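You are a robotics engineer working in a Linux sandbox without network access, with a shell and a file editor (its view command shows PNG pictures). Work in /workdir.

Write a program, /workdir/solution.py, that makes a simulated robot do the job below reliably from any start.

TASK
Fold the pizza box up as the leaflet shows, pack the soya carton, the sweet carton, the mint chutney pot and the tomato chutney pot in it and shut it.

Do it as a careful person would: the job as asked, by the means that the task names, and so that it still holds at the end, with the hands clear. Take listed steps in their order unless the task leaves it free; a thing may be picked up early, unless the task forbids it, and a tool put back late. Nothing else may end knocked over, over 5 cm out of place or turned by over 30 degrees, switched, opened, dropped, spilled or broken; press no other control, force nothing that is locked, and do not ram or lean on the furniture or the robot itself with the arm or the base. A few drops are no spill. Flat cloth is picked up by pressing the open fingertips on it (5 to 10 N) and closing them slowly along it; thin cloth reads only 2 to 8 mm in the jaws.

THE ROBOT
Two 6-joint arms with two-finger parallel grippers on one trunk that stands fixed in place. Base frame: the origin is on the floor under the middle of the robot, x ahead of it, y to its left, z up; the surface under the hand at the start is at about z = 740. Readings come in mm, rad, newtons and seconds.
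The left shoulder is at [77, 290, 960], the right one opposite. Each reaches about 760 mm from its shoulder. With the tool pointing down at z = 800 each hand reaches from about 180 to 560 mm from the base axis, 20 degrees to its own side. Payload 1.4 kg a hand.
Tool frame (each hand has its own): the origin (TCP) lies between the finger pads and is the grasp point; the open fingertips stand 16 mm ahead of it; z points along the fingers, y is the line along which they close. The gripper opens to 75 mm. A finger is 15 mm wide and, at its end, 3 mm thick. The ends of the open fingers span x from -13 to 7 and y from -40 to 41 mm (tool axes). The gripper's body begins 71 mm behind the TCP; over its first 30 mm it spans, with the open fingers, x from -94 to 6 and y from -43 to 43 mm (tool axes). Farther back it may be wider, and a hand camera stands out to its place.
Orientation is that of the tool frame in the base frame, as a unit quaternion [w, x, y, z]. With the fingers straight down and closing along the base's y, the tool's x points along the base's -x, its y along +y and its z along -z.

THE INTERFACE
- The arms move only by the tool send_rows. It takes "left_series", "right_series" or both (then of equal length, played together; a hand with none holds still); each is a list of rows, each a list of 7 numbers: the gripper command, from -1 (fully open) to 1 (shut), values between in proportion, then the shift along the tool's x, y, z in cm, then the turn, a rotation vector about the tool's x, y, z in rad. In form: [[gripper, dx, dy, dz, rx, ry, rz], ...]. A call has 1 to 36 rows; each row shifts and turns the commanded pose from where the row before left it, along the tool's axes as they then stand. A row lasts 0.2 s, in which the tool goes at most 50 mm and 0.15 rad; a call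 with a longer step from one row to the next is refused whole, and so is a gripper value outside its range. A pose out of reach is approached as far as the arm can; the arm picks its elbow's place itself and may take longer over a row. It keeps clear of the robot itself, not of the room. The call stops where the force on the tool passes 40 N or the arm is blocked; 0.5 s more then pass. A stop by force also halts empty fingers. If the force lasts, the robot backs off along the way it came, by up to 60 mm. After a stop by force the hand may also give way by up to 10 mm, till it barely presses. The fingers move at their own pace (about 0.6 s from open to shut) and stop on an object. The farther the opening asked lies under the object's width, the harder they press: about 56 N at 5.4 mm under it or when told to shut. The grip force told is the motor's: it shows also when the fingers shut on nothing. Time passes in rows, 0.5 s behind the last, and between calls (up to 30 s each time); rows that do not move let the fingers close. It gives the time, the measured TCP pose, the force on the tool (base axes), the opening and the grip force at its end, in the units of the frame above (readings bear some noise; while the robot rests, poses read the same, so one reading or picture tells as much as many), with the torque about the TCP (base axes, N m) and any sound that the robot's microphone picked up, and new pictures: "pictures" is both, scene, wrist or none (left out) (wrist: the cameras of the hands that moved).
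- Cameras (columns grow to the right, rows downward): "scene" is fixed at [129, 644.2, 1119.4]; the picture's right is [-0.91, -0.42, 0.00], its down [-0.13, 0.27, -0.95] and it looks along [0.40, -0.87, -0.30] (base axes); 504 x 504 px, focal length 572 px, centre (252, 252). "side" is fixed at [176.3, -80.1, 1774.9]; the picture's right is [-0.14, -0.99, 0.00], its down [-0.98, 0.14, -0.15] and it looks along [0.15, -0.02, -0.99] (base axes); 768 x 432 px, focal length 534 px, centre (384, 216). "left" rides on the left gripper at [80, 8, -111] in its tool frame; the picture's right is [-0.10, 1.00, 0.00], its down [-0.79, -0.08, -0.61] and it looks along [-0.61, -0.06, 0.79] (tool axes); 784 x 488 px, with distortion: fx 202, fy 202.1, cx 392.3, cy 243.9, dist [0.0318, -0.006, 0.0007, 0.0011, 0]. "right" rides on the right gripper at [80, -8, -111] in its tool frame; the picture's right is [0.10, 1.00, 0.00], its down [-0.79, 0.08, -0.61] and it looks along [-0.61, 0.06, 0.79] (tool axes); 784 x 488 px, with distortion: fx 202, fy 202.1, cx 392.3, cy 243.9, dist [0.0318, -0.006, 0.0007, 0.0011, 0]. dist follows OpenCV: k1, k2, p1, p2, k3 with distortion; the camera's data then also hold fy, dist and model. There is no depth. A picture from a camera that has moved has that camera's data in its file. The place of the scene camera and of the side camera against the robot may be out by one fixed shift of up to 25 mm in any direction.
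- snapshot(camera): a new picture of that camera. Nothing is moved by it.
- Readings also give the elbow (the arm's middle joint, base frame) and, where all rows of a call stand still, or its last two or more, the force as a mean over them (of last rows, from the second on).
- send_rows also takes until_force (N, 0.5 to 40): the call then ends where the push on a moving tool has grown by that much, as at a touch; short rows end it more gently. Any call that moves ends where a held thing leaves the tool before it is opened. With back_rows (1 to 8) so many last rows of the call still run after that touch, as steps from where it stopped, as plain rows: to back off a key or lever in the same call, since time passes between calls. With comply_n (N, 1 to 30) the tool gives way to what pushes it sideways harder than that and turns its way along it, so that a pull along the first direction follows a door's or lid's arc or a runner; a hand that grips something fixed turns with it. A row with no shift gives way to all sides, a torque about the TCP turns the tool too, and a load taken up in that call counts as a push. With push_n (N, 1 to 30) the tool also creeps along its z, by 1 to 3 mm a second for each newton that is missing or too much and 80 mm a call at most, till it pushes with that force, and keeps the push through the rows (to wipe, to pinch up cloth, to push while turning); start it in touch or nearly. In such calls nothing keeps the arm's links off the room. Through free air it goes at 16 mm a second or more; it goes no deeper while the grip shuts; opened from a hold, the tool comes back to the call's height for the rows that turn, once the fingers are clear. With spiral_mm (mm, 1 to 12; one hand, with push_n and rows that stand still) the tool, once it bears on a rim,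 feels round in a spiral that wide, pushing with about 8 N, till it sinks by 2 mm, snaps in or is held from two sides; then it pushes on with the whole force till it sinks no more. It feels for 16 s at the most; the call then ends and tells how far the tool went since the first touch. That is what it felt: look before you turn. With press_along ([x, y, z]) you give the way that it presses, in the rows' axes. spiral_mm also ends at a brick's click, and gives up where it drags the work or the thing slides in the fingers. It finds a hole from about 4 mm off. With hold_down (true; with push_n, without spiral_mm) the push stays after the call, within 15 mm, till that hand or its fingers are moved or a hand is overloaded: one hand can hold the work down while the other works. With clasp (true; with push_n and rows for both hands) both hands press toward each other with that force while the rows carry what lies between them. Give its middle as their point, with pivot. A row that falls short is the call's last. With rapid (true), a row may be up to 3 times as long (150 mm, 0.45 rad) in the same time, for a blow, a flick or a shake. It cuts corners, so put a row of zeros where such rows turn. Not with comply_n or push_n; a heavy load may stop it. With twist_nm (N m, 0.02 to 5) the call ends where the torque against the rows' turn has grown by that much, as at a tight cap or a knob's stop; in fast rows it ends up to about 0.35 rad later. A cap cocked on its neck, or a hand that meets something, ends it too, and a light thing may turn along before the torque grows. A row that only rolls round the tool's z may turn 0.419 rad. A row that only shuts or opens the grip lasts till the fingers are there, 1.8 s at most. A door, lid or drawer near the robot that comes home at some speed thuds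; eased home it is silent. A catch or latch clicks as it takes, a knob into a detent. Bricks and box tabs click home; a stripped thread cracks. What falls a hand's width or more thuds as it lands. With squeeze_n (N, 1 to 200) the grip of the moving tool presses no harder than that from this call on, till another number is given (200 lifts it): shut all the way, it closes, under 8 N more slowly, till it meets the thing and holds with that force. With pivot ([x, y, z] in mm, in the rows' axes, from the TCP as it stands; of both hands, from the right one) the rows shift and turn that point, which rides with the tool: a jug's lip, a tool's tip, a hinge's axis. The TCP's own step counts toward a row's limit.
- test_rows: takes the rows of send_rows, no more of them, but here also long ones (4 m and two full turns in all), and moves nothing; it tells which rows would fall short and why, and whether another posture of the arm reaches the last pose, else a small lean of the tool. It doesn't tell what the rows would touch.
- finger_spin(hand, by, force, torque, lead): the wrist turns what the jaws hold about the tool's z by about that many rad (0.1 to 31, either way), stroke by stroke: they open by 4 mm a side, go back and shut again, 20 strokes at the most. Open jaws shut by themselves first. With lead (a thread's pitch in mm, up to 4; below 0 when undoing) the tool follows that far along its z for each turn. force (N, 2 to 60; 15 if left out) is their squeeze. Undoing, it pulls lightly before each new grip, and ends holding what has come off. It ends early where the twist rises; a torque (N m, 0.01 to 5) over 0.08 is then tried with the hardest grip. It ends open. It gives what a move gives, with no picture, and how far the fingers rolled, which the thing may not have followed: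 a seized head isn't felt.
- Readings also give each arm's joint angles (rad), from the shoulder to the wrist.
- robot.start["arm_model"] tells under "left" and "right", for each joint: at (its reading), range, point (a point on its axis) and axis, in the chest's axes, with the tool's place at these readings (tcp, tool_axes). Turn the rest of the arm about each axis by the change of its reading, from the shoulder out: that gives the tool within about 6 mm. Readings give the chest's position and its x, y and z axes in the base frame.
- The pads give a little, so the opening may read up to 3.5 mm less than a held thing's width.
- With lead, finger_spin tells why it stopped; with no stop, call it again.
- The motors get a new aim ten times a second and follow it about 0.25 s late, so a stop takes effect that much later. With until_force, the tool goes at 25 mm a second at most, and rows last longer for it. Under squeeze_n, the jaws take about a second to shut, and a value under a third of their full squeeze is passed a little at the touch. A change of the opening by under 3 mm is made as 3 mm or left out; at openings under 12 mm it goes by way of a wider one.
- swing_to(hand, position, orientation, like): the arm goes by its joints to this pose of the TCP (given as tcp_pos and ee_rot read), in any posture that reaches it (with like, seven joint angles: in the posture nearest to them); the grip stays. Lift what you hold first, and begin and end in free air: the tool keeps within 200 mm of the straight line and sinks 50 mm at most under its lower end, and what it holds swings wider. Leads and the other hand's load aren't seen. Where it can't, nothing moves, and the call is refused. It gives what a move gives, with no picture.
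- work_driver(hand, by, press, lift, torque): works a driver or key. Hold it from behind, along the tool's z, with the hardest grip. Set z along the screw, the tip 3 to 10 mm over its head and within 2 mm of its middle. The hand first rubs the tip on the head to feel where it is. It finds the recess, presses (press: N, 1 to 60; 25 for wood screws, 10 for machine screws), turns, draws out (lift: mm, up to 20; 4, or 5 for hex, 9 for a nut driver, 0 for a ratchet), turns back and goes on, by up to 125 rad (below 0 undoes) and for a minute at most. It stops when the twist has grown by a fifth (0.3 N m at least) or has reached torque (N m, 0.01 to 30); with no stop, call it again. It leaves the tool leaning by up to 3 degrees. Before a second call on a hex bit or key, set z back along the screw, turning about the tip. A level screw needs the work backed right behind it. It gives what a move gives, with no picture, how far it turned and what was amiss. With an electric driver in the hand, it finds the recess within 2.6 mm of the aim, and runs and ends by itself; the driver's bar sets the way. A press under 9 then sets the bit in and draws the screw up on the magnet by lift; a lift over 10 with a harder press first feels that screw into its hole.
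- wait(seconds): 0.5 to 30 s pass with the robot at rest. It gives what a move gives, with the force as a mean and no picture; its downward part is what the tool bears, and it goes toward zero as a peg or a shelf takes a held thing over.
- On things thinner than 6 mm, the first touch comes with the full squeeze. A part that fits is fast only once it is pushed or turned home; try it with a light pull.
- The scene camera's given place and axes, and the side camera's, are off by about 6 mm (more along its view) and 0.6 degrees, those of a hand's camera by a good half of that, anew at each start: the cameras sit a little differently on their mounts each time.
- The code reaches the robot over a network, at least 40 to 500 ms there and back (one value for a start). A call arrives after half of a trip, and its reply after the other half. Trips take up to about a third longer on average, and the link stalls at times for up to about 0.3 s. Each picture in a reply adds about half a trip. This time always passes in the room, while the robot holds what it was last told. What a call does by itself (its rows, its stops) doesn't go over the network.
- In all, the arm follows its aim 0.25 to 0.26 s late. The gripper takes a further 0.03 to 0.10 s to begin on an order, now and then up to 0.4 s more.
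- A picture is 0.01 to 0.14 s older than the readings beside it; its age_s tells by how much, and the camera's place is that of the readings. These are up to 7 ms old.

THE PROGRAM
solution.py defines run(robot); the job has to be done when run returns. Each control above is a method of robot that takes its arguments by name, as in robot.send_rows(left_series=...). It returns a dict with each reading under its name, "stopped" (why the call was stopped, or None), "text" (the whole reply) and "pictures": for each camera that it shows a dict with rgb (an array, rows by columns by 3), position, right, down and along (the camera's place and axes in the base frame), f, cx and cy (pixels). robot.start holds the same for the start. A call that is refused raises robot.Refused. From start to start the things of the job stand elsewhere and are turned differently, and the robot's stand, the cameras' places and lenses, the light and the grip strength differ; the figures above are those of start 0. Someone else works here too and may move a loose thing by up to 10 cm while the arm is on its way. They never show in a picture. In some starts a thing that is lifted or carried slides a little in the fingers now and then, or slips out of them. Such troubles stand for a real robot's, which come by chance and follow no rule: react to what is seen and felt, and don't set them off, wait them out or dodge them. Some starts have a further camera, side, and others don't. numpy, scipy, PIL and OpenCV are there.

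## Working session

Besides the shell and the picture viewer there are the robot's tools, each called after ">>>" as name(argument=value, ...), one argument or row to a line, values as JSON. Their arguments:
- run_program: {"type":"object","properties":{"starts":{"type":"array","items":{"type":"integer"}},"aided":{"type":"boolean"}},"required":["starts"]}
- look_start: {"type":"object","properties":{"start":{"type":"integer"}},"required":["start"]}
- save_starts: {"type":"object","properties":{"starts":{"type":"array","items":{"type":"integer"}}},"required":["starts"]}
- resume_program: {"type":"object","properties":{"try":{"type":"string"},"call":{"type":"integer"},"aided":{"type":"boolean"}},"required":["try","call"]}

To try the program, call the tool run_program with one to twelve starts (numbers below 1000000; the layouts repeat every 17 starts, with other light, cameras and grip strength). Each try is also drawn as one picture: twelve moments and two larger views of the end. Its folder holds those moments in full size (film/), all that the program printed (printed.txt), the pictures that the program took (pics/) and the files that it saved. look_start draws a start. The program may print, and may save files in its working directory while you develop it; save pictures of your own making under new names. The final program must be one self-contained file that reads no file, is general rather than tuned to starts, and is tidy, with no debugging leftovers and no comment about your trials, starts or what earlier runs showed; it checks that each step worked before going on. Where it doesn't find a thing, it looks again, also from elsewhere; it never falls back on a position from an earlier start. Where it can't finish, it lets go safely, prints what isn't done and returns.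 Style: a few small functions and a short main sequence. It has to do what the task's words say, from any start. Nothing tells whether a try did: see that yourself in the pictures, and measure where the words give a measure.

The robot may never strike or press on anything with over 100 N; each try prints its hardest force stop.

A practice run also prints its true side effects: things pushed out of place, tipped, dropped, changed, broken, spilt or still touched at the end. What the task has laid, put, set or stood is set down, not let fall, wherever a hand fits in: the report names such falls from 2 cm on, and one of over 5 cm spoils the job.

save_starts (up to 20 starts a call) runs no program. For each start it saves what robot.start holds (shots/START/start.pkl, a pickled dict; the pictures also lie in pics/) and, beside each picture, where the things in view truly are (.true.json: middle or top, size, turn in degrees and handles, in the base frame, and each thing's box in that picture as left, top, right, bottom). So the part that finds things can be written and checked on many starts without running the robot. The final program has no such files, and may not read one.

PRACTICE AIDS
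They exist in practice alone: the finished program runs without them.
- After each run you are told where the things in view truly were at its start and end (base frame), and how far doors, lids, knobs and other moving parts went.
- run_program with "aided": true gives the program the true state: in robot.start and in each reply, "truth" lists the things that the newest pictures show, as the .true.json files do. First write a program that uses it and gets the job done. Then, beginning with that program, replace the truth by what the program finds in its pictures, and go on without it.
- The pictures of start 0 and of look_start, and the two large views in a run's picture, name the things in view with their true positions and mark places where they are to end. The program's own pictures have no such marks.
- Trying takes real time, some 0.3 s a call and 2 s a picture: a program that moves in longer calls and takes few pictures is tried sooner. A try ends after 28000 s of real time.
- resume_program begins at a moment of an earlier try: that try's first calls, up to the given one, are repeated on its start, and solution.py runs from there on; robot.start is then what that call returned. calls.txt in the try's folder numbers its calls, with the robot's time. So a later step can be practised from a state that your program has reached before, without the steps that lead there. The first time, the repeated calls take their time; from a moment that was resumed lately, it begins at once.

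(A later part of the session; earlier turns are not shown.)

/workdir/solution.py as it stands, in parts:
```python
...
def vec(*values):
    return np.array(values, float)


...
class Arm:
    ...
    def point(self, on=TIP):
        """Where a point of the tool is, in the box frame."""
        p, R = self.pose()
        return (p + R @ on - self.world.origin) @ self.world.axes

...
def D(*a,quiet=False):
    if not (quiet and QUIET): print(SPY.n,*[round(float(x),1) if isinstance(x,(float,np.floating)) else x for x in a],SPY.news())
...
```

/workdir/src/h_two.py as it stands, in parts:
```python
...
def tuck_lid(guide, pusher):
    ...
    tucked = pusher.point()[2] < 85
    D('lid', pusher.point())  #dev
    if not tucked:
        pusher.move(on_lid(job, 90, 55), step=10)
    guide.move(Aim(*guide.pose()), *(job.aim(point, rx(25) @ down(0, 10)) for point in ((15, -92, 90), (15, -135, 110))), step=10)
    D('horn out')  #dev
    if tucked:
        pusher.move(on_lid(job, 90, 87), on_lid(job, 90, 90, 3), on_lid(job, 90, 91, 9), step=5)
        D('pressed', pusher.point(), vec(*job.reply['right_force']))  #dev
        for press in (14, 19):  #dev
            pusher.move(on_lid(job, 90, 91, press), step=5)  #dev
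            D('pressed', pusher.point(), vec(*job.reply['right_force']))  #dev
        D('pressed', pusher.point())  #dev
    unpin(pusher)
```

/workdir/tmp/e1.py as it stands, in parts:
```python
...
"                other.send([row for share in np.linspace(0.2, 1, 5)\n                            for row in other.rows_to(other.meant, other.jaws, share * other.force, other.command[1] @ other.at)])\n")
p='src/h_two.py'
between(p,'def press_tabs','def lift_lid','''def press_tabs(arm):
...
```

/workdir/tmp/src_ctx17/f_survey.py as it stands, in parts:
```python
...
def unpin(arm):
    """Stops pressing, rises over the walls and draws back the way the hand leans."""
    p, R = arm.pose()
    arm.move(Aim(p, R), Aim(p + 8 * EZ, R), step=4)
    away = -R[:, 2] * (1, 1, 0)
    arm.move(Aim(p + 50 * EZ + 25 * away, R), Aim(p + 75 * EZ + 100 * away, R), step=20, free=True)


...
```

```bash
cd /workdir && python3 - <<'E'
s=open('src/h_two.py').read()
a=s.index("        D('pressed', pusher.point(), vec(*job.reply['right_force']))  #dev\n        for press")
b=s.index("    unpin(pusher)\n",a)
s=s[:a]+s[b:]
open('src/h_two.py','w').write(s)
E
tail -12 src/h_two.py; ./build; cp solution.py tmp/solution_128.py; cat src/j_towel.py src/f_survey.py
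```

```text
    pusher.move(*(on_lid(job, 90, lid) for lid in (68, 75, 82)), step=7)
    tucked = pusher.point()[2] < 85
    D('lid', pusher.point())  #dev
    if not tucked:
        pusher.move(on_lid(job, 90, 55), step=10)
    guide.move(Aim(*guide.pose()), *(job.aim(point, rx(25) @ down(0, 10)) for point in ((15, -92, 90), (15, -135, 110))), step=10)
    D('horn out')  #dev
    if tucked:
        pusher.move(on_lid(job, 90, 87), on_lid(job, 90, 90, 3), on_lid(job, 90, 91, 9), step=5)
    unpin(pusher)


solution.py 1834 lines; longest 146
set()


# ---------------------------------------------------------------- the towel

def beside_blank(world):
    return world.origin + world.axes @ vec(-180, 250, 20)


def reaching(arm, point, lean, jaws):
    """The aim of a hand that points away from its shoulder, with its fingertips at a point."""
    inward = heading(links(arm.hand)[0][1] - point)
    return tip_at(point, down(inward, lean, inward), jaws)


def towel_middle(picture, camera, around):
    """The middle of the biggest patch of red checks near a point; None if there is none."""
    grid = table_grid(-300, 300, -300, 300, 3, 0) + around
    red = (colour_share(colours_at(picture, project(picture, camera, grid)), (-8, 24)) > 0.15).astype(np.uint8)
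    _, _, patches, middles = cv2.connectedComponentsWithStats(cv2.morphologyEx(red, cv2.MORPH_CLOSE, np.ones((15, 15))))
    area, column, row = max(zip(patches[1:, cv2.CC_STAT_AREA], *middles[1:].T), default=(0, 0, 0))
    SCORE[0] = area  #dev
    return grid[round(row), round(column)] if area > 600 else None


def find_towel(arm, around):
    """Looks out toward a point for the towel."""
    shoulder = links(arm.hand)[0][1]
    far = min(np.linalg.norm((around - shoulder)[:2]) - 50, 545)
    picture = arm.picture(reaching(arm, shoulder + rz(heading(around - shoulder)) @ vec(far, 0, -60), np.interp(far, (400, 545), (14, 32)), OPEN))
    found = towel_middle(picture, arm.world.camera(picture), around)
    D('towel', found, SCORE[0], SPY.T.get('towel', {}).get('centre'))  #dev
    return found


def move_towel(holder, arm, start, goal):
    """Takes the crumpled towel a little before its middle, draws it off the blank and lays it with its middle at a goal.

    A towel that is caught is not tugged at: the blank is let go along with it. Tells whether the towel came free.
    """
    def hold(middle, height, jaws=None):
        point = middle + back * inward + height * EZ
        return reaching(arm, point, np.interp(np.linalg.norm((point - shoulder)[:2]), (470, 600), (25, 44)), jaws)

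    shoulder = links(arm.hand)[0][1]
    inward = rz(heading(shoulder - goal)) @ EX
    for back in range(25, 70, 5):
        if arm.margin(hold(goal, 70)) > 0.06:
            break
    arm.travel(hold(start, 80, OPEN), squeeze_n=200)
    pin(holder, 0, -30, rx(30) @ down(0, 10), 0)
    arm.move(hold(start, -13), step=12)
    arm.work_jaws(0, 40)
    D('towel grip', arm.width, back)  #dev
    for stop in np.linspace(start, goal + 35 * EZ, int(np.linalg.norm(goal - start) / 12) + 2):
        arm.follow(hold(stop, 0), step=12)
        came_free = np.linalg.norm((arm.pose()[0] - hold(stop, 0).p)[:2]) < 18
        D('draw', arm.pose()[0] - hold(stop, 0).p)  #dev
        if not came_free:
            arm.follow(Aim(*arm.pose()), step=5)
            break
    unpin(holder)
    arm.follow(hold(goal, 35), hold(goal, 0), step=15)
    D('towel there', arm.width)  #dev
    arm.work_jaws(OPEN)
    arm.move(hold(goal, 85).shifted(50 * inward), step=15, free=True)
    return came_free
# ---------------------------------------------------------------- finding and moving the box

VIEWS = {'right': [((360, -200, 900), (180, 20, 180)), ((390, -140, 850), (115, 15, 90)), ((290, -160, 840), (135, 10, 0)),
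                   ((430, -260, 840), (200, 25, 200)), ((380, -300, 850), (260, 15, 270)), ((300, -260, 830), (230, 5, 0))],
         'left': [((330, 60, 900), (130, 20, 130)), ((380, 20, 850), (80, 25, 110)), ((270, 60, 850), (70, 12, 0)),
                  ((370, 70, 860), (120, 5, 90)), ((280, 0, 840), (170, 10, 120)), ((300, -30, 840), (210, 15, 120)),
                  ((440, -100, 815), (95, 35, 95)), ((330, -110, 810), (95, 35, 95)), ((330, -80, 810), (185, 8, 150))]}
CAMERA = vec(80, 0, -111)   # in the tool frame
CLEAR = 62.0                # a fingertip this high passes over the walls
BLANK_MIDDLE = vec(0, 72, 0)
BLANK_SPREAD = 145.0        # how far the flat blank's weight lies from its middle
# The notches in one side of the blank: mouth, seat, and the least and greatest heading at which a finger can push there.
NOTCHES = [(vec(129, 165, 0), vec(106, 153, 0), 140, 265), (vec(106, -168, 0), vec(90, -151, 0), 75, 195),
           (vec(100, 328, 0), vec(83, 313, 0), 170, 270)]


def survey(arm, turns):
    """Looks at the flat blank from several sides, which also shows the arm's flaws, and tells where this arm finds it."""
    world = arm.world
    before = world.state.copy(), world.spread.copy()
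    for enough in (5, 3):
        world.state, world.spread = (part.copy() for part in before)
        pictures = [arm.picture(tip_at(point, down(*way), OPEN), height=0) for point, way in VIEWS[arm.hand]]
        world.learn_fingertips(pictures)
        seen = 0
        for picture in pictures:
            if not seen:
                world.search(picture, turns)
            seen += world.see(picture, 80) > 0
        D('survey', seen, world.state[:3])  #dev
        if seen >= enough:
            return world.state[:3].copy()
    raise Stuck('the blank was not found')


def overhead(arm, x, y, height=340, yaw=0):
    """The aim that has a hand's camera look down on a point of the box."""
    lean = 27 if arm.hand == 'left' else 0
    return arm.job.aim(vec(x, y, 0) + rx(lean) @ (height * EZ), rx(lean) @ down(yaw, lean / 5), on=CAMERA)


def look(arm, *views, jaws=OPEN):
    """Finds the box, and the angles of the creases that are in doubt; a further view is taken only if need be."""
    world, (point, way) = arm.world, VIEWS[arm.hand][0]
    whole = overhead(arm, 85, 20, 310) if arm.hand == 'left' else overhead(arm, 65, 20)
    for view in (*views, whole, overhead(arm, 70, 20, 290), tip_at(point, down(*way))):
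        if arm.margin(view) > 0.02:
            picture = arm.picture(view._replace(jaws=jaws))
            if world.locate(picture, 58):
                D('look', '%d/%d' % tuple(SCORE), world.state[:3], *[f'{n}:{a:.0f}' for n, a, d in zip(CREASES, world.angles, world.doubts) if n in NEW])  #dev
                NEW.clear()  #dev
                return picture
            D('blind')  #dev
    raise Stuck('the box is out of sight')


def come_down(arm, point, R, jaws, height=CLEAR + 10):
    """Brings the fingertips straight down to a point of the box frame, without touching anything."""
    high, low = arm.job.aim((point[0], point[1], height), R, jaws), arm.job.aim(point, R, jaws)
    arm.travel(high, squeeze_n=200)
    arm.settle(high, 3)
    arm.move(low, step=15, free=True)
    arm.settle(low, 2)


def pin(arm, x, y, R, jaws=OPEN, press=20.0):
    """Holds the box's floor down on the table with the fingertips."""
    come_down(arm, (x, y, 17), R, jaws)
    arm.move(arm.job.aim((x, y, 0.5), R), arm.job.aim((x, y, 2.5), R, force=-press * EZ), step=4)


def unpin(arm):
    """Stops pressing, rises over the walls and draws back the way the hand leans."""
    p, R = arm.pose()
    arm.move(Aim(p, R), Aim(p + 8 * EZ, R), step=4)
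    away = -R[:, 2] * (1, 1, 0)
    arm.move(Aim(p + 50 * EZ + 25 * away, R), Aim(p + 75 * EZ + 100 * away, R), step=20, free=True)


def off(place, goal):
    """How far a place (x, y and heading) of the box is from another, weighted by what matters for the arms' reach."""
    shift = goal - place + (rz(goal[2]) - rz(place[2])) @ BLANK_MIDDLE
    return np.linalg.norm([1.2 * shift[0], 0.8 * shift[1], 2.6 * wrap(shift[2])])


def extent(place):
    """How far the flat blank reaches ahead and to the left, where the other things stand."""
    return (EDGE_POINT @ rz(-place[2])).max(0)[:2] + place[:2]


def shoved(place, seat, way):
    """The places through which the flat blank slides as a point of it is pushed at a heading, one for each 5 mm."""
    yaw, step, contact = place[2], rz(way) @ (5 * EX), vec(*place[:2], 0) + rz(place[2]) @ seat
    for _ in range(28):
        lever, contact = rz(yaw) @ (seat - BLANK_MIDDLE), contact + step
        yaw += np.degrees(np.cross(lever, step)[2] / (BLANK_SPREAD ** 2 + lever @ lever))
        yield vec(*(contact - rz(yaw) @ seat)[:2], yaw)


def best_shove(arm, goal):
    """The aims of the push within reach that brings the flat blank nearest to a place: into a notch, and on with it."""
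    def cost(after):
        return off(after, goal) + 2 * np.maximum(extent(after) - free, 0).sum()

    job, place = arm.job, arm.world.state[:3]
    free = np.maximum(extent(place), extent(goal) + 5)
    edge = job.table_edge = min(job.table_edge, (EDGE_POINT @ rz(-place[2]))[:, 0].min() + place[0] + 25)
    mirrored = [(mouth * (-1, 1, 1), seat * (-1, 1, 1), 180 - first, 180 - last) for mouth, seat, first, last in NOTCHES]
    shoves = [(*min((cost(after), 5 * count) for count, after in enumerate(shoved(place, seat, way), 1)), way, mouth, seat)
              for mouth, seat, first, last in NOTCHES + mirrored for way in place[2] + np.linspace(first, last, 16)]
    for _, length, way, mouth, seat in sorted(shoves, key=lambda shove: shove[0]):
        inward, along = (links(arm.hand)[0][1] - arm.world.origin) @ arm.world.axes - seat, rz(way - place[2]) @ EX
        lean = np.interp(np.hypot(*inward[:2]), (330, 630), (0, 43))
        for R in (down(heading(inward), lean, heading(inward)), *(rz(-place[2]) @ down(yaw, out) for out in (8, 18) for yaw in (90, 270))):
            aims = [job.aim(point, R, 0, force, TIP + 5 * EX * (lean > 5)) for point, force in (
                (mouth + 15 * EZ, NO_FORCE), (mouth, -2 * EZ), (seat, (seat - mouth) / 12 - 2 * EZ),
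                (seat + length * along, 2.5 * along - 2 * EZ))]
            on_towel = job.towel is not None and np.linalg.norm(aims[1].p + aims[1].R @ TIP - job.towel) < 105
            if aims[1].p[0] > edge and not on_towel and arm.ease(aims[0].shifted(50 * EZ), *aims) > 0.08:
                D('shove', seat[:2], wrap(way), length, list(shoved(place, seat, way))[length // 5 - 1])  #dev
                return aims
    raise Stuck('the blank is out of reach')


def shove_blank(arm, goal):
    """Pushes the flat blank toward a place, with the shut fingertips sliding on the table."""
    over, *stroke = best_shove(arm, goal)
    arm.travel(over.shifted(50 * EZ), height=0, squeeze_n=200)
    arm.move(over, step=15, free=True)
    arm.settle(over, 2)
    arm.move(*stroke, step=8)
    D('shoved', arm.pose()[0] - stroke[-1].p)  #dev
    unpin(arm)


def pull_box(arm, goal):
    """Slides the box to a place by the wall that the hand pinches."""
    world, point, R = arm.world, arm.point(), arm.world.axes.T @ arm.pose()[1]
    world.state[:3] = goal
    arm.follow(arm.job.aim(point, R), step=12)
    arm.settle(arm.job.aim(point, R), 4)
    world.state[:2] += (world.axes @ (arm.point() - point))[:2]


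def carry_box(arm, goal):
    """Takes the box by its far side and slides it to a place."""
    come_down(arm, (-90, 30, 22), down(90), 55)
    if 1 < arm.work_jaws(0, 20) < 6:
        pull_box(arm, goal)
    arm.withdraw(45)


def place_box(arm, goal, within=12.0):
    """Brings the box to a place, unless it lies there within so many mm."""
    for tries in range(10):
        if off(arm.world.state[:3], goal) < within + 2 * tries:
            return
        (carry_box if arm.world.angle('side-') > 60 else shove_blank)(arm, goal)
        look(arm)
    raise Stuck('the box does not slide')
```

>>> run_program(
  starts=[107,108,109,110,111,112,113,114,115,116,117,118],
)

```text
start 107: the program ran to its end; ended at 1139 s after 581 calls; force stops 0; side effects: none; picture: runs/128_start107/film.png
truly, at the start (base frame, mm): pizza box middle [357.0, -129.0, 741.0], turned 171.0 degrees; soya carton middle [404.0, 201.0, 764.0], turned -118.0 degrees; pizza box inside top [357.0, -131.0, 743.0], turned 171.0 degrees; sweet carton middle [474.0, 165.0, 760.0], turned -118.0 degrees; mint chutney pot middle [269.0, 272.0, 763.0], turned -118.0 degrees; tomato chutney pot middle [335.0, 238.0, 763.0], turned -118.0 degrees; pizza box right front ear middle [265.0, 4.0, 741.0], turned to -0.0 degrees (shut 90.0, open 0.0); pizza box right side middle [247.0, -112.0, 741.0], turned to 0.0 degrees (shut 90.0, open 0.0); pizza box front wall middle [375.0, -14.0, 741.0], turned to -0.0 degrees (shut 90.0, open 0.0); pizza box wall top middle [379.0, 14.0, 741.0], turned to -0.0 degrees (shut 90.0, open 0.0); snack board middle [371.0, 219.0, 744.0], turned -118.0 degrees; pizza box inner wall middle [384.0, 42.0, 741.0], turned to 0.0 degrees (shut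 90.0, open 0.0); pizza box right back ear middle [229.0, -227.0, 741.0], turned to 0.0 degrees (shut 90.0, open 0.0); pizza box left front ear middle [485.0, -30.0, 741.0], turned to -0.0 degrees (shut 90.0, open 0.0); pizza box left side middle [468.0, -146.0, 741.0], turned to 0.0 degrees (shut 90.0, open 0.0); pizza box back wall middle [339.0, -245.0, 741.0], turned to -0.0 degrees (shut 90.0, open 0.0)
truly, at the end (base frame, mm): pizza box middle [376.0, -94.0, 741.0], turned -175.0 degrees; soya carton middle [410.0, -82.0, 759.0], turned 95.0 degrees; pizza box inside top [376.0, -96.0, 743.0], turned -175.0 degrees; sweet carton middle [343.0, -104.0, 755.0], turned -175.0 degrees; mint chutney pot middle [334.0, -55.0, 758.0], turned 152.0 degrees; tomato chutney pot middle [363.0, -155.0, 758.0], turned 114.0 degrees; pizza box right back ear middle [324.0, -187.0, 767.0], turned to 90.2 degrees (shut 90.0, open 0.0); snack board middle [371.0, 219.0, 744.0], turned -118.0 degrees; pizza box back wall middle [383.0, -186.0, 767.0], turned to 90.4 degrees (shut 90.0, open 0.0); pizza box left back ear middle [441.0, -177.0, 767.0], turned to 91.1 degrees (shut 90.0, open 0.0); pizza box right lid wing middle [293.0, -103.0, 769.0], turned to 87.9 degrees (shut 90.0, open 0.0); pizza box right side middle [289.0, -101.0, 767.0], turned to 89.4 degrees (shut 90.0, open 0.0); pizza box lid middle [376.0, -99.0, 788.0], turned to 91.8 degrees (shut 90.0, open 0.0); pizza box left lid wing middle [458.0, -90.0, 769.0], turned to 87.9 degrees (shut 90.0, open 0.0); pizza box left side middle [462.0, -88.0, 767.0], turned to 89.5 degrees (shut 90.0, open 0.0)
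truly, parts that move: pizza box right front ear turns from 90 (shut) to 0 (open) degrees: -0 at the start, -6.1 to 155 on the way, 89.6 at the end; pizza box right side turns from 90 (shut) to 0 (open) degrees: 0 at the start, 0 to 138.1 on the way, 89.4 at the end; pizza box front wall turns from 90 (shut) to 0 (open) degrees: -0 at the start, -0 to 90.8 on the way, 89.4 at the end; pizza box wall top turns from 90 (shut) to 0 (open) degrees: -0 at the start, -0 to 97.8 on the way, 89.5 at the end; pizza box inner wall turns from 90 (shut) to 0 (open) degrees: 0 at the start, 0 to 110 on the way, 89.6 at the end; pizza box right back ear turns from 90 (shut) to 0 (open) degrees: 0 at the start, -6.1 to 165.5 on the way, 90.2 at the end; pizza box left front ear turns from 90 (shut) to 0 (open) degrees: -0 at the start, -12.7 to 172 on the way, 89.6 at the end; pizza box left side turns from 90 (shut) to 0 (open) degrees: 0 at the start, 0 to 140.9 on the way, 89.5 at the end

start 108: the program ran to its end; ended at 1153 s after 564 calls; force stops 0; side effects: none; picture: runs/128_start108/film.png
truly, at the start (base frame, mm): pizza box middle [413.0, -59.0, 741.0], turned 172.0 degrees; soya carton middle [421.0, 238.0, 764.0], turned -88.0 degrees; pizza box inside top [413.0, -60.0, 743.0], turned 172.0 degrees; sweet carton middle [500.0, 241.0, 760.0], turned -88.0 degrees; mint chutney pot middle [268.0, 233.0, 763.0], turned -88.0 degrees; tomato chutney pot middle [343.0, 236.0, 763.0], turned -88.0 degrees; snack board middle [383.0, 237.0, 744.0], turned -88.0 degrees; pizza box right side middle [303.0, -43.0, 741.0], turned to 0.0 degrees (shut 90.0, open 0.0); pizza box right front ear middle [319.0, 73.0, 741.0], turned to -0.0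 degrees (shut 90.0, open 0.0); pizza box right back ear middle [287.0, -158.0, 741.0], turned to 0.0 degrees (shut 90.0, open 0.0); pizza box front wall middle [430.0, 57.0, 741.0], turned to -0.0 degrees (shut 90.0, open 0.0); pizza box back wall middle [397.0, -174.0, 741.0], turned to -0.0 degrees (shut 90.0, open 0.0); pizza box inner wall middle [438.0, 113.0, 741.0], turned to 0.0 degrees (shut 90.0, open 0.0); pizza box wall top middle [434.0, 85.0, 741.0], turned to -0.0 degrees (shut 90.0, open 0.0); pizza box right lid wing middle [280.0, -274.0, 741.0], turned to 0.0 degrees (shut 90.0, open 0.0); pizza box left side middle [524.0, -74.0, 741.0], turned to 0.0 degrees (shut 90.0, open 0.0)
truly, at the end (base frame, mm): pizza box middle [369.0, -88.0, 741.0], turned -174.0 degrees; soya carton middle [406.0, -74.0, 759.0], turned -84.0 degrees; pizza box inside top [370.0, -90.0, 743.0], turned -174.0 degrees; sweet carton middle [336.0, -100.0, 755.0], turned 7.0 degrees; mint chutney pot middle [329.0, -49.0, 758.0], turned -89.0 degrees; tomato chutney pot middle [356.0, -148.0, 758.0], turned 113.0 degrees; pizza box right back ear middle [321.0, -182.0, 767.0], turned to 90.6 degrees (shut 90.0, open 0.0); snack board middle [383.0, 237.0, 744.0], turned -88.0 degrees; pizza box back wall middle [380.0, -180.0, 767.0], turned to 87.5 degrees (shut 90.0, open 0.0); pizza box left back ear middle [438.0, -169.0, 767.0], turned to 90.6 degrees (shut 90.0, open 0.0); pizza box right lid wing middle [288.0, -101.0, 774.0], turned to 87.9 degrees (shut 90.0, open 0.0); pizza box right side middle [283.0, -98.0, 767.0], turned to 89.5 degrees (shut 90.0, open 0.0); pizza box lid middle [370.0, -95.0, 793.0], turned to 91.3 degrees (shut 90.0, open 0.0); pizza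 box left lid wing middle [452.0, -82.0, 774.0], turned to 87.9 degrees (shut 90.0, open 0.0); pizza box left side middle [456.0, -78.0, 767.0], turned to 89.5 degrees (shut 90.0, open 0.0)
truly, parts that move: pizza box right side turns from 90 (shut) to 0 (open) degrees: 0 at the start, 0 to 139.8 on the way, 89.5 at the end; pizza box right front ear turns from 90 (shut) to 0 (open) degrees: -0 at the start, -9.7 to 155.7 on the way, 89.6 at the end; pizza box right back ear turns from 90 (shut) to 0 (open) degrees: 0 at the start, -9.6 to 170.3 on the way, 90.6 at the end; pizza box front wall turns from 90 (shut) to 0 (open) degrees: -0 at the start, -0 to 90.9 on the way, 89.4 at the end; pizza box back wall turns from 90 (shut) to 0 (open) degrees: -0 at the start, -1 to 87.5 on the way, 87.5 at the end; pizza box inner wall turns from 90 (shut) to 0 (open) degrees: 0 at the start, 0 to 110.3 on the way, 88.1 at the end; pizza box wall top turns from 90 (shut) to 0 (open) degrees: -0 at the start, -0 to 98.6 on the way, 91.1 at the end; pizza box right lid wing turns from 90 (shut) to 0 (open) degrees: 0 at the start, 0 to 167.6 on the way, 87.9 at the end

start 109: the program ran to its end; ended at 1048 s after 582 calls; force stops 0; side effects: none; picture: runs/128_start109/film.png
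truly, at the start (base frame, mm): pizza box middle [480.0, -217.0, 741.0], turned 163.0 degrees; soya carton middle [484.0, 93.0, 764.0], turned -85.0 degrees; pizza box inside top [479.0, -219.0, 743.0], turned 163.0 degrees; sweet carton middle [563.0, 100.0, 760.0], turned -85.0 degrees; mint chutney pot middle [332.0, 79.0, 763.0], turned -85.0 degrees; tomato chutney pot middle [406.0, 85.0, 763.0], turned -85.0 degrees; snack board middle [446.0, 89.0, 744.0], turned -85.0 degrees; pizza box right side middle [373.0, -185.0, 741.0], turned to 0.0 degrees (shut 90.0, open 0.0); pizza box right back ear middle [339.0, -296.0, 741.0], turned to 0.0 degrees (shut 90.0, open 0.0); pizza box back wall middle [446.0, -329.0, 741.0], turned to -0.0 degrees (shut 90.0, open 0.0); pizza box right front ear middle [407.0, -72.0, 741.0], turned to -0.0 degrees (shut 90.0, open 0.0); pizza box right lid wing middle [315.0, -409.0, 741.0], turned to 0.0 degrees (shut 90.0, open 0.0); pizza box front wall middle [513.0, -105.0, 741.0], turned to -0.0 degrees (shut 90.0, open 0.0); pizza box lid middle [414.0, -436.0, 741.0], turned to 0.0 degrees (shut 90.0, open 0.0); pizza box inner wall middle [530.0, -51.0, 741.0], turned to 0.0 degrees (shut 90.0, open 0.0); pizza box wall top middle [522.0, -78.0, 741.0], turned to -0.0 degrees (shut 90.0, open 0.0)
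truly, at the end (base frame, mm): pizza box middle [359.0, -91.0, 741.0], turned -174.0 degrees; soya carton middle [395.0, -76.0, 759.0], turned -84.0 degrees; pizza box inside top [359.0, -93.0, 743.0], turned -174.0 degrees; sweet carton middle [334.0, -101.0, 755.0], turned 6.0 degrees; mint chutney pot middle [317.0, -53.0, 758.0], turned -116.0 degrees; tomato chutney pot middle [348.0, -151.0, 758.0], turned -153.0 degrees; pizza box right back ear middle [310.0, -185.0, 767.0], turned to 89.4 degrees (shut 90.0, open 0.0); pizza box back wall middle [369.0, -183.0, 767.0], turned to 87.4 degrees (shut 90.0, open 0.0); pizza box left back ear middle [427.0, -173.0, 767.0], turned to 89.4 degrees (shut 90.0, open 0.0); pizza box right lid wing middle [277.0, -103.0, 774.0], turned to 87.9 degrees (shut 90.0, open 0.0); pizza box right side middle [273.0, -100.0, 767.0], turned to 89.8 degrees (shut 90.0, open 0.0); pizza box lid middle [360.0, -98.0, 793.0], turned to 91.4 degrees (shut 90.0, open 0.0); pizza box left lid wing middle [442.0, -86.0, 774.0], turned to 87.9 degrees (shut 90.0, open 0.0); pizza box left side middle [445.0, -82.0, 767.0], turned to 89.6 degrees (shut 90.0, open 0.0)
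truly, parts that move: pizza box right side turns from 90 (shut) to 0 (open) degrees: 0 at the start, 0 to 143.4 on the way, 89.8 at the end; pizza box right back ear turns from 90 (shut) to 0 (open) degrees: 0 at the start, -18.8 to 167.7 on the way, 89.4 at the end; pizza box back wall turns from 90 (shut) to 0 (open) degrees: -0 at the start, -0.1 to 87.4 on the way, 87.4 at the end; pizza box right front ear turns from 90 (shut) to 0 (open) degrees: -0 at the start, -18.8 to 158.8 on the way, 89.6 at the end; pizza box right lid wing turns from 90 (shut) to 0 (open) degrees: 0 at the start, 0 to 171.5 on the way, 87.9 at the end; pizza box front wall turns from 90 (shut) to 0 (open) degrees: -0 at the start, -0 to 90.9 on the way, 89.4 at the end; pizza box lid turns from 90 (shut) to 0 (open) degrees: 0 at the start, -1 to 91.7 on the way, 91.4 at the end; pizza box inner wall turns from 90 (shut) to 0 (open) degrees: 0 at the start, 0 to 108.8 on the way, 88.8 at the end

start 110: the program ran to its end; ended at 186 s after 83 calls; force stops 0; side effects: none; picture: runs/128_start110/film.png
truly, at the start (base frame, mm): pizza box middle [426.0, -42.0, 742.0], turned -135.0 degrees; soya carton middle [509.0, 363.0, 764.0], turned -18.0 degrees; pizza box inside top [427.0, -44.0, 743.0], turned -135.0 degrees; sweet carton middle [534.0, 438.0, 760.0], turned -18.0 degrees; mint chutney pot middle [461.0, 218.0, 763.0], turned -19.0 degrees; tomato chutney pot middle [484.0, 289.0, 763.0], turned -18.0 degrees; pizza box right front ear middle [264.0, -39.0, 742.0], turned to 0.0 degrees (shut 90.0, open 0.0); pizza box wall top middle [323.0, 60.0, 742.0], turned to 0.0 degrees (shut 90.0, open 0.0); pizza box inner wall middle [303.0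, 80.0, 742.0], turned to 0.0 degrees (shut 90.0, open 0.0); pizza box front wall middle [343.0, 40.0, 742.0], turned to 0.0 degrees (shut 90.0, open 0.0); pizza box right side middle [347.0, -122.0, 741.0], turned to 0.0 degrees (shut 90.0, open 0.0); snack board middle [497.0, 327.0, 744.0], turned -18.0 degrees; pizza box left front ear middle [421.0, 119.0, 742.0], turned to 0.0 degrees (shut 90.0, open 0.0); pizza box left side middle [504.0, 37.0, 742.0], turned to -0.0 degrees (shut 90.0, open 0.0); pizza box right back ear middle [429.0, -203.0, 742.0], turned to 0.1 degrees (shut 90.0, open 0.0); pizza box back wall middle [508.0, -125.0, 742.0], turned to 0.1 degrees (shut 90.0, open 0.0)
truly, at the end (base frame, mm): pizza box middle [413.0, -61.0, 742.0], turned -135.0 degrees; soya carton middle [509.0, 363.0, 764.0], turned -18.0 degrees; pizza box inside top [414.0, -62.0, 743.0], turned -135.0 degrees; sweet carton middle [534.0, 438.0, 760.0], turned -18.0 degrees; mint chutney pot middle [461.0, 218.0, 763.0], turned -19.0 degrees; tomato chutney pot middle [484.0, 289.0, 763.0], turned -18.0 degrees; pizza box right back ear middle [416.0, -222.0, 742.0], turned to 0.2 degrees (shut 90.0, open 0.0); snack board middle [497.0, 327.0, 744.0], turned -18.0 degrees; pizza box right lid wing middle [505.0, -297.0, 743.0], turned to -0.0 degrees (shut 90.0, open 0.0); pizza box right side middle [334.0, -140.0, 742.0], turned to 0.1 degrees (shut 90.0, open 0.0); pizza box left front ear middle [409.0, 101.0, 742.0], turned to 0.7 degrees (shut 90.0, open 0.0); pizza box inner wall middle [291.0, 61.0, 743.0], turned to 0.0 degrees (shut 90.0, open 0.0); pizza box back wall middle [496.0, -144.0, 742.0], turned to 0.1 degrees (shut 90.0, open 0.0); pizza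 box lid middle [574.0, -223.0, 743.0], turned to 0.7 degrees (shut 90.0, open 0.0); pizza box right front ear middle [251.0, -57.0, 742.0], turned to 0.8 degrees (shut 90.0, open 0.0)
truly, parts that move: pizza box right front ear turns from 90 (shut) to 0 (open) degrees: 0 at the start, 0 to 0.8 on the way, 0.8 at the end; pizza box wall top turns from 90 (shut) to 0 (open) degrees: 0 at the start, 0 to 0 on the way, 0 at the end; pizza box inner wall turns from 90 (shut) to 0 (open) degrees: 0 at the start, 0 to 0 on the way, 0 at the end; pizza box front wall turns from 90 (shut) to 0 (open) degrees: 0 at the start, 0 to 0.9 on the way, 0.9 at the end; pizza box right side turns from 90 (shut) to 0 (open) degrees: 0 at the start, 0 to 0.1 on the way, 0.1 at the end; pizza box left front ear turns from 90 (shut) to 0 (open) degrees: 0 at the start, 0 to 0.7 on the way, 0.7 at the end; pizza box left side turns from 90 (shut) to 0 (open) degrees: -0 at the start, -0.2 to 0.1 on the way, 0.1 at the end; pizza box right back ear turns from 90 (shut) to 0 (open) degrees: 0.1 at the start, 0 to 0.2 on the way, 0.2 at the end
Stopped, because the towel is caught on the blank. Not done: put the towel back; raise the sides; turn the ears in; raise the front wall; roll and lock the front wall; see to the towel; crease the lid's wings and flap; raise the back wall; pack the snacks; shut the lid.

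start 111: the program ran to its end; ended at 141 s after 55 calls; force stops 0; side effects: none; picture: runs/128_start111/film.png
truly, at the start (base frame, mm): pizza box middle [274.0, -312.0, 741.0], turned 139.0 degrees; soya carton middle [467.0, -66.0, 764.0], turned -143.0 degrees; pizza box inside top [273.0, -314.0, 743.0], turned 139.0 degrees; sweet carton middle [515.0, -129.0, 760.0], turned -143.0 degrees; mint chutney pot middle [374.0, 56.0, 763.0], turned -143.0 degrees; tomato chutney pot middle [420.0, -4.0, 763.0], turned -143.0 degrees; pizza box right side middle [190.0, -239.0, 741.0], turned to 0.0 degrees (shut 90.0, open 0.0); pizza box back wall middle [197.0, -400.0, 741.0], turned to -0.0 degrees (shut 90.0, open 0.0); pizza box front wall middle [351.0, -224.0, 741.0], turned to -0.0 degrees (shut 90.0, open 0.0); pizza box left side middle [358.0, -386.0, 741.0], turned to 0.0 degrees (shut 90.0, open 0.0); pizza box right back ear middle [113.0, -326.0, 741.0], turned to 0.0 degrees (shut 90.0, open 0.0); pizza box right front ear middle [267.0, -150.0, 741.0], turned to -0.0 degrees (shut 90.0, open 0.0); pizza box wall top middle [370.0, -203.0, 741.0], turned to -0.0 degrees (shut 90.0, open 0.0); pizza box inner wall middle [388.0, -182.0, 741.0], turned to 0.0 degrees (shut 90.0, open 0.0); pizza box left back ear middle [281.0, -473.0, 741.0], turned to 0.0 degrees (shut 90.0, open 0.0); pizza box left front ear middle [435.0, -297.0, 741.0], turned to -0.0 degrees (shut 90.0, open 0.0)
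truly, at the end (base frame, mm): pizza box middle [274.0, -312.0, 741.0], turned 139.0 degrees; soya carton middle [467.0, -66.0, 764.0], turned -143.0 degrees; pizza box inside top [273.0, -314.0, 743.0], turned 139.0 degrees; sweet carton middle [515.0, -129.0, 760.0], turned -143.0 degrees; mint chutney pot middle [374.0, 56.0, 763.0], turned -143.0 degrees; tomato chutney pot middle [420.0, -4.0, 763.0], turned -143.0 degrees; pizza box back wall middle [197.0, -400.0, 741.0], turned to -0.0 degrees (shut 90.0, open 0.0); pizza box left back ear middle [281.0, -473.0, 741.0], turned to 0.0 degrees (shut 90.0, open 0.0); pizza box left side middle [358.0, -386.0, 741.0], turned to 0.0 degrees (shut 90.0, open 0.0); pizza box lid middle [124.0, -484.0, 741.0], turned to 0.0 degrees (shut 90.0, open 0.0); pizza box left lid wing middle [198.0, -553.0, 741.0], turned to 0.0 degrees (shut 90.0, open 0.0); pizza box right back ear middle [113.0, -326.0, 741.0], turned to 0.0 degrees (shut 90.0, open 0.0); towel middle [306.0, -610.0, 763.0], its own corners [[336.0, -664.0, 741.0], [261.0, -698.0, 741.0], [269.0, -690.0, 750.0], [413.0, -551.0, 741.0]], 23% lying open; pizza box right side middle [190.0, -239.0, 741.0], turned to 0.0 degrees (shut 90.0, open 0.0); pizza box right lid wing middle [45.0, -420.0, 741.0], turned to 0.0 degrees (shut 90.0, open 0.0); pizza box front wall middle [351.0, -224.0, 741.0], turned to -0.0 degrees (shut 90.0, open 0.0)
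truly, parts that move: pizza box right side turns from 90 (shut) to 0 (open) degrees: 0 at the start, 0 to 0 on the way, 0 at the end; pizza box back wall turns from 90 (shut) to 0 (open) degrees: -0 at the start, -0 to -0 on the way, -0 at the end; pizza box front wall turns from 90 (shut) to 0 (open) degrees: -0 at the start, -0 to -0 on the way, -0 at the end; pizza box left side turns from 90 (shut) to 0 (open) degrees: 0 at the start, 0 to 0 on the way, 0 at the end; pizza box right back ear turns from 90 (shut) to 0 (open) degrees: 0 at the start, 0 to 0 on the way, 0 at the end; pizza box right front ear turns from 90 (shut) to 0 (open) degrees: -0 at the start, -0 to -0 on the way, -0 at the end; pizza box wall top turns from 90 (shut) to 0 (open) degrees: -0 at the start, -0 to -0 on the way, -0 at the end; pizza box inner wall turns from 90 (shut) to 0 (open) degrees: 0 at the start, 0 to 0 on the way, 0 at the end
Stopped, because the sweet carton was not found. Not done: find the blank and the snacks; put the towel back; raise the sides; turn the ears in; raise the front wall; roll and lock the front wall; see to the towel; crease the lid's wings and flap; raise the back wall; pack the snacks; shut the lid.

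start 112: the program ran to its end; ended at 1143 s after 616 calls; force stops 0; side effects: none; picture: runs/128_start112/film.png
truly, at the start (base frame, mm): pizza box middle [432.0, -262.0, 741.0], turned 174.0 degrees; soya carton middle [418.0, 85.0, 764.0], turned -94.0 degrees; pizza box inside top [432.0, -264.0, 743.0], turned 174.0 degrees; sweet carton middle [497.0, 80.0, 760.0], turned -94.0 degrees; mint chutney pot middle [266.0, 95.0, 763.0], turned -94.0 degrees; tomato chutney pot middle [341.0, 90.0, 763.0], turned -94.0 degrees; pizza box right front ear middle [334.0, -134.0, 741.0], turned to -0.0 degrees (shut 90.0, open 0.0); snack board middle [380.0, 88.0, 744.0], turned -94.0 degrees; pizza box right side middle [321.0, -251.0, 741.0], turned to 0.0 degrees (shut 90.0, open 0.0); pizza box front wall middle [445.0, -146.0, 741.0], turned to -0.0 degrees (shut 90.0, open 0.0); pizza box wall top middle [448.0, -118.0, 741.0], turned to -0.0 degrees (shut 90.0, open 0.0); pizza box inner wall middle [451.0, -90.0, 741.0], turned to 0.0 degrees (shut 90.0, open 0.0); pizza box right back ear middle [309.0, -366.0, 741.0], turned to 0.0 degrees (shut 90.0, open 0.0); pizza box left front ear middle [556.0, -157.0, 741.0], turned to -0.0 degrees (shut 90.0, open 0.0); pizza box back wall middle [420.0, -379.0, 741.0], turned to -0.0 degrees (shut 90.0, open 0.0); pizza box left side middle [543.0, -274.0, 741.0], turned to 0.0 degrees (shut 90.0, open 0.0)
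truly, at the end (base frame, mm): pizza box middle [364.0, -89.0, 741.0], turned -173.0 degrees; soya carton middle [398.0, -74.0, 759.0], turned -83.0 degrees; pizza box inside top [364.0, -91.0, 743.0], turned -173.0 degrees; sweet carton middle [333.0, -101.0, 755.0], turned 7.0 degrees; mint chutney pot middle [321.0, -46.0, 758.0], turned -93.0 degrees; tomato chutney pot middle [353.0, -146.0, 758.0], turned -101.0 degrees; pizza box right back ear middle [316.0, -184.0, 767.0], turned to 89.7 degrees (shut 90.0, open 0.0); pizza box back wall middle [375.0, -180.0, 767.0], turned to 89.9 degrees (shut 90.0, open 0.0); pizza box left back ear middle [433.0, -170.0, 767.0], turned to 89.7 degrees (shut 90.0, open 0.0); pizza box right lid wing middle [282.0, -102.0, 769.0], turned to 87.9 degrees (shut 90.0, open 0.0); pizza box right side middle [278.0, -100.0, 767.0], turned to 89.4 degrees (shut 90.0, open 0.0); pizza box lid middle [364.0, -94.0, 788.0], turned to 92.3 degrees (shut 90.0, open 0.0); pizza box left lid wing middle [446.0, -81.0, 769.0], turned to 87.9 degrees (shut 90.0, open 0.0); snack board middle [379.0, 96.0, 744.0], turned -92.0 degrees; pizza box left side middle [450.0, -78.0, 767.0], turned to 89.4 degrees (shut 90.0, open 0.0); towel middle [648.0, -414.0, 763.0], its own corners [[707.0, -432.0, 741.0], [678.0, -509.0, 741.0], [678.0, -498.0, 750.0], [682.0, -298.0, 741.0]], 23% lying open
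truly, parts that move: pizza box right front ear turns from 90 (shut) to 0 (open) degrees: -0 at the start, -9.7 to 160 on the way, 89.6 at the end; pizza box right side turns from 90 (shut) to 0 (open) degrees: 0 at the start, 0 to 139.7 on the way, 89.4 at the end; pizza box front wall turns from 90 (shut) to 0 (open) degrees: -0 at the start, -0 to 91 on the way, 89.4 at the end; pizza box wall top turns from 90 (shut) to 0 (open) degrees: -0 at the start, -0 to 98.4 on the way, 89.4 at the end; pizza box inner wall turns from 90 (shut) to 0 (open) degrees: 0 at the start, 0 to 109.6 on the way, 89.8 at the end; pizza box right back ear turns from 90 (shut) to 0 (open) degrees: 0 at the start, -9.7 to 166.1 on the way, 89.7 at the end; pizza box left front ear turns from 90 (shut) to 0 (open) degrees: -0 at the start, -11.9 to 172 on the way, 89.6 at the end; pizza box back wall turns from 90 (shut) to 0 (open) degrees: -0 at the start, -0.4 to 89.9 on the way, 89.9 at the end

start 113: the program ran to its end; ended at 1168 s after 654 calls; force stops 0; side effects: none; picture: runs/128_start113/film.png
truly, at the start (base frame, mm): pizza box middle [470.0, -152.0, 741.0], turned 162.0 degrees; soya carton middle [472.0, 148.0, 764.0], turned -75.0 degrees; pizza box inside top [469.0, -153.0, 743.0], turned 162.0 degrees; sweet carton middle [548.0, 168.0, 760.0], turned -75.0 degrees; mint chutney pot middle [324.0, 108.0, 763.0], turned -75.0 degrees; tomato chutney pot middle [397.0, 128.0, 763.0], turned -75.0 degrees; pizza box right side middle [364.0, -117.0, 741.0], turned to 0.0 degrees (shut 90.0, open 0.0); pizza box right back ear middle [328.0, -227.0, 741.0], turned to 0.0 degrees (shut 90.0, open 0.0); snack board middle [435.0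, 138.0, 744.0], turned -75.0 degrees; pizza box right front ear middle [400.0, -5.0, 741.0], turned to -0.0 degrees (shut 90.0, open 0.0); pizza box back wall middle [433.0, -263.0, 741.0], turned to -0.0 degrees (shut 90.0, open 0.0); pizza box right lid wing middle [301.0, -340.0, 741.0], turned to 0.0 degrees (shut 90.0, open 0.0); pizza box front wall middle [506.0, -41.0, 741.0], turned to -0.0 degrees (shut 90.0, open 0.0); pizza box wall top middle [515.0, -14.0, 741.0], turned to -0.0 degrees (shut 90.0, open 0.0); pizza box inner wall middle [524.0, 13.0, 741.0], turned to 0.0 degrees (shut 90.0, open 0.0); pizza box lid middle [398.0, -368.0, 741.0], turned to 0.0 degrees (shut 90.0, open 0.0)
truly, at the end (base frame, mm): pizza box middle [377.0, -95.0, 741.0], turned -175.0 degrees; soya carton middle [411.0, -83.0, 759.0], turned -85.0 degrees; pizza box inside top [378.0, -97.0, 743.0], turned -175.0 degrees; sweet carton middle [344.0, -104.0, 755.0], turned 6.0 degrees; mint chutney pot middle [337.0, -53.0, 758.0], turned -76.0 degrees; tomato chutney pot middle [366.0, -156.0, 758.0], turned 158.0 degrees; pizza box right back ear middle [327.0, -186.0, 767.0], turned to 94.3 degrees (shut 90.0, open 0.0); pizza box back wall middle [386.0, -186.0, 767.0], turned to 90.6 degrees (shut 90.0, open 0.0); pizza box left back ear middle [444.0, -176.0, 767.0], turned to 93.2 degrees (shut 90.0, open 0.0); pizza box right lid wing middle [295.0, -105.0, 769.0], turned to 87.9 degrees (shut 90.0, open 0.0); pizza box right side middle [291.0, -103.0, 767.0], turned to 89.6 degrees (shut 90.0, open 0.0); pizza box lid middle [378.0, -99.0, 788.0], turned to 91.6 degrees (shut 90.0, open 0.0); snack board middle [435.0, 138.0, 744.0], turned -75.0 degrees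; pizza box left lid wing middle [460.0, -89.0, 769.0], turned to 87.9 degrees (shut 90.0, open 0.0); pizza box left side middle [464.0, -87.0, 767.0], turned to 89.5 degrees (shut 90.0, open 0.0)
truly, parts that move: pizza box right side turns from 90 (shut) to 0 (open) degrees: 0 at the start, 0 to 141.8 on the way, 89.6 at the end; pizza box right back ear turns from 90 (shut) to 0 (open) degrees: 0 at the start, -14.9 to 172 on the way, 94.3 at the end; pizza box right front ear turns from 90 (shut) to 0 (open) degrees: -0 at the start, -15 to 156.4 on the way, 89.6 at the end; pizza box back wall turns from 90 (shut) to 0 (open) degrees: -0 at the start, -0.2 to 90.6 on the way, 90.6 at the end; pizza box right lid wing turns from 90 (shut) to 0 (open) degrees: 0 at the start, 0 to 172 on the way, 87.9 at the end; pizza box front wall turns from 90 (shut) to 0 (open) degrees: -0 at the start, -0 to 90.7 on the way, 89.4 at the end; pizza box wall top turns from 90 (shut) to 0 (open) degrees: -0 at the start, -0 to 98 on the way, 88.9 at the end; pizza box inner wall turns from 90 (shut) to 0 (open) degrees: 0 at the start, 0 to 108.9 on the way, 90.3 at the end

start 114: the program ran to its end; ended at 1232 s after 644 calls; force stops 0; side effects: none; picture: runs/128_start114/film.png
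truly, at the start (base frame, mm): pizza box middle [515.0, -134.0, 741.0], turned 162.0 degrees; soya carton middle [425.0, 301.0, 764.0], turned 63.0 degrees; pizza box inside top [515.0, -136.0, 743.0], turned 162.0 degrees; sweet carton middle [355.0, 336.0, 760.0], turned 63.0 degrees; mint chutney pot middle [561.0, 231.0, 763.0], turned 63.0 degrees; tomato chutney pot middle [495.0, 265.0, 763.0], turned 63.0 degrees; snack board middle [459.0, 283.0, 744.0], turned 63.0 degrees; pizza box right side middle [409.0, -100.0, 741.0], turned to 0.0 degrees (shut 90.0, open 0.0); pizza box right back ear middle [374.0, -211.0, 741.0], turned to 0.0 degrees (shut 90.0, open 0.0); pizza box right front ear middle [444.0, 11.0, 741.0], turned to -0.0 degrees (shut 90.0, open 0.0); pizza box right lid wing middle [349.0, -324.0, 741.0], turned to 0.0 degrees (shut 90.0, open 0.0); pizza box back wall middle [480.0, -245.0, 741.0], turned to -0.0 degrees (shut 90.0, open 0.0); pizza box front wall middle [550.0, -23.0, 741.0], turned to -0.0 degrees (shut 90.0, open 0.0); pizza box inner wall middle [567.0, 31.0, 741.0], turned to 0.0 degrees (shut 90.0, open 0.0); pizza box wall top middle [559.0, 4.0, 741.0], turned to -0.0 degrees (shut 90.0, open 0.0); pizza box lid middle [446.0, -352.0, 741.0], turned to 0.0 degrees (shut 90.0, open 0.0)
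truly, at the end (base frame, mm): pizza box middle [370.0, -97.0, 741.0], turned -177.0 degrees; soya carton middle [405.0, -86.0, 759.0], turned -87.0 degrees; pizza box inside top [370.0, -99.0, 743.0], turned -177.0 degrees; sweet carton middle [336.0, -106.0, 755.0], turned 3.0 degrees; mint chutney pot middle [330.0, -56.0, 758.0], turned -30.0 degrees; tomato chutney pot middle [356.0, -155.0, 758.0], turned -4.0 degrees; pizza box right back ear middle [315.0, -188.0, 767.0], turned to 90.0 degrees (shut 90.0, open 0.0); pizza box back wall middle [374.0, -189.0, 767.0], turned to 90.5 degrees (shut 90.0, open 0.0); snack board middle [459.0, 283.0, 744.0], turned 63.0 degrees; pizza box left back ear middle [433.0, -183.0, 767.0], turned to 90.2 degrees (shut 90.0, open 0.0); pizza box right lid wing middle [287.0, -103.0, 769.0], turned to 87.9 degrees (shut 90.0, open 0.0); pizza box right side middle [283.0, -102.0, 767.0], turned to 89.4 degrees (shut 90.0, open 0.0); pizza box lid middle [370.0, -102.0, 788.0], turned to 91.7 degrees (shut 90.0, open 0.0); pizza box left lid wing middle [452.0, -95.0, 769.0], turned to 87.9 degrees (shut 90.0, open 0.0); pizza box left side middle [456.0, -93.0, 767.0], turned to 89.5 degrees (shut 90.0, open 0.0)
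truly, parts that move: pizza box right side turns from 90 (shut) to 0 (open) degrees: 0 at the start, 0 to 140.4 on the way, 89.4 at the end; pizza box right back ear turns from 90 (shut) to 0 (open) degrees: 0 at the start, -11.9 to 164.1 on the way, 90 at the end; pizza box right front ear turns from 90 (shut) to 0 (open) degrees: -0 at the start, -11.9 to 153.4 on the way, 89.6 at the end; pizza box right lid wing turns from 90 (shut) to 0 (open) degrees: 0 at the start, 0 to 161.6 on the way, 87.9 at the end; pizza box back wall turns from 90 (shut) to 0 (open) degrees: -0 at the start, -1 to 90.5 on the way, 90.5 at the end; pizza box front wall turns from 90 (shut) to 0 (open) degrees: -0 at the start, -0 to 90.7 on the way, 89.4 at the end; pizza box inner wall turns from 90 (shut) to 0 (open) degrees: 0 at the start, 0 to 109.3 on the way, 89.7 at the end; pizza box wall top turns from 90 (shut) to 0 (open) degrees: -0 at the start, -0.2 to 98.1 on the way, 89.4 at the end

start 115: the program ran to its end; ended at 1168 s after 686 calls; force stops 0; side effects: none; picture: runs/128_start115/film.png
truly, at the start (base frame, mm): pizza box middle [392.0, -180.0, 741.0], turned -172.0 degrees; soya carton middle [381.0, 186.0, 764.0], turned -101.0 degrees; pizza box inside top [393.0, -182.0, 743.0], turned -172.0 degrees; sweet carton middle [459.0, 171.0, 760.0], turned -101.0 degrees; mint chutney pot middle [231.0, 216.0, 763.0], turned -101.0 degrees; tomato chutney pot middle [305.0, 201.0, 763.0], turned -101.0 degrees; pizza box right front ear middle [266.0, -79.0, 741.0], turned to -0.0 degrees (shut 90.0, open 0.0); pizza box right side middle [282.0, -195.0, 741.0], turned to 0.0 degrees (shut 90.0, open 0.0); pizza box front wall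 middle [376.0, -64.0, 741.0], turned to -0.0 degrees (shut 90.0, open 0.0); pizza box wall top middle [373.0, -36.0, 741.0], turned to -0.0 degrees (shut 90.0, open 0.0); pizza box inner wall middle [369.0, -9.0, 741.0], turned to 0.0 degrees (shut 90.0, open 0.0); snack board middle [344.0, 194.0, 744.0], turned -101.0 degrees; pizza box right back ear middle [298.0, -310.0, 741.0], turned to 0.0 degrees (shut 90.0, open 0.0); pizza box back wall middle [408.0, -296.0, 741.0], turned to -0.0 degrees (shut 90.0, open 0.0); pizza box left front ear middle [487.0, -48.0, 741.0], turned to -0.0 degrees (shut 90.0, open 0.0); pizza box left side middle [503.0, -165.0, 741.0], turned to 0.0 degrees (shut 90.0, open 0.0)
truly, at the end (base frame, mm): pizza box middle [371.0, -93.0, 741.0], turned -175.0 degrees; soya carton middle [405.0, -80.0, 759.0], turned -85.0 degrees; pizza box inside top [371.0, -95.0, 743.0], turned -175.0 degrees; sweet carton middle [336.0, -104.0, 755.0], turned 5.0 degrees; mint chutney pot middle [329.0, -52.0, 758.0], turned 169.0 degrees; tomato chutney pot middle [358.0, -151.0, 758.0], turned -109.0 degrees; pizza box right back ear middle [320.0, -186.0, 767.0], turned to 90.0 degrees (shut 90.0, open 0.0); pizza box back wall middle [379.0, -184.0, 767.0], turned to 90.5 degrees (shut 90.0, open 0.0); snack board middle [344.0, 194.0, 744.0], turned -101.0 degrees; pizza box left back ear middle [437.0, -175.0, 767.0], turned to 90.7 degrees (shut 90.0, open 0.0); pizza box right lid wing middle [289.0, -102.0, 769.0], turned to 87.9 degrees (shut 90.0, open 0.0); pizza box right side middle [284.0, -101.0, 767.0], turned to 89.4 degrees (shut 90.0, open 0.0); pizza box lid middle [371.0, -97.0, 788.0], turned to 91.7 degrees (shut 90.0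, open 0.0); pizza box left lid wing middle [453.0, -88.0, 769.0], turned to 87.9 degrees (shut 90.0, open 0.0); pizza box left side middle [457.0, -85.0, 767.0], turned to 89.5 degrees (shut 90.0, open 0.0)
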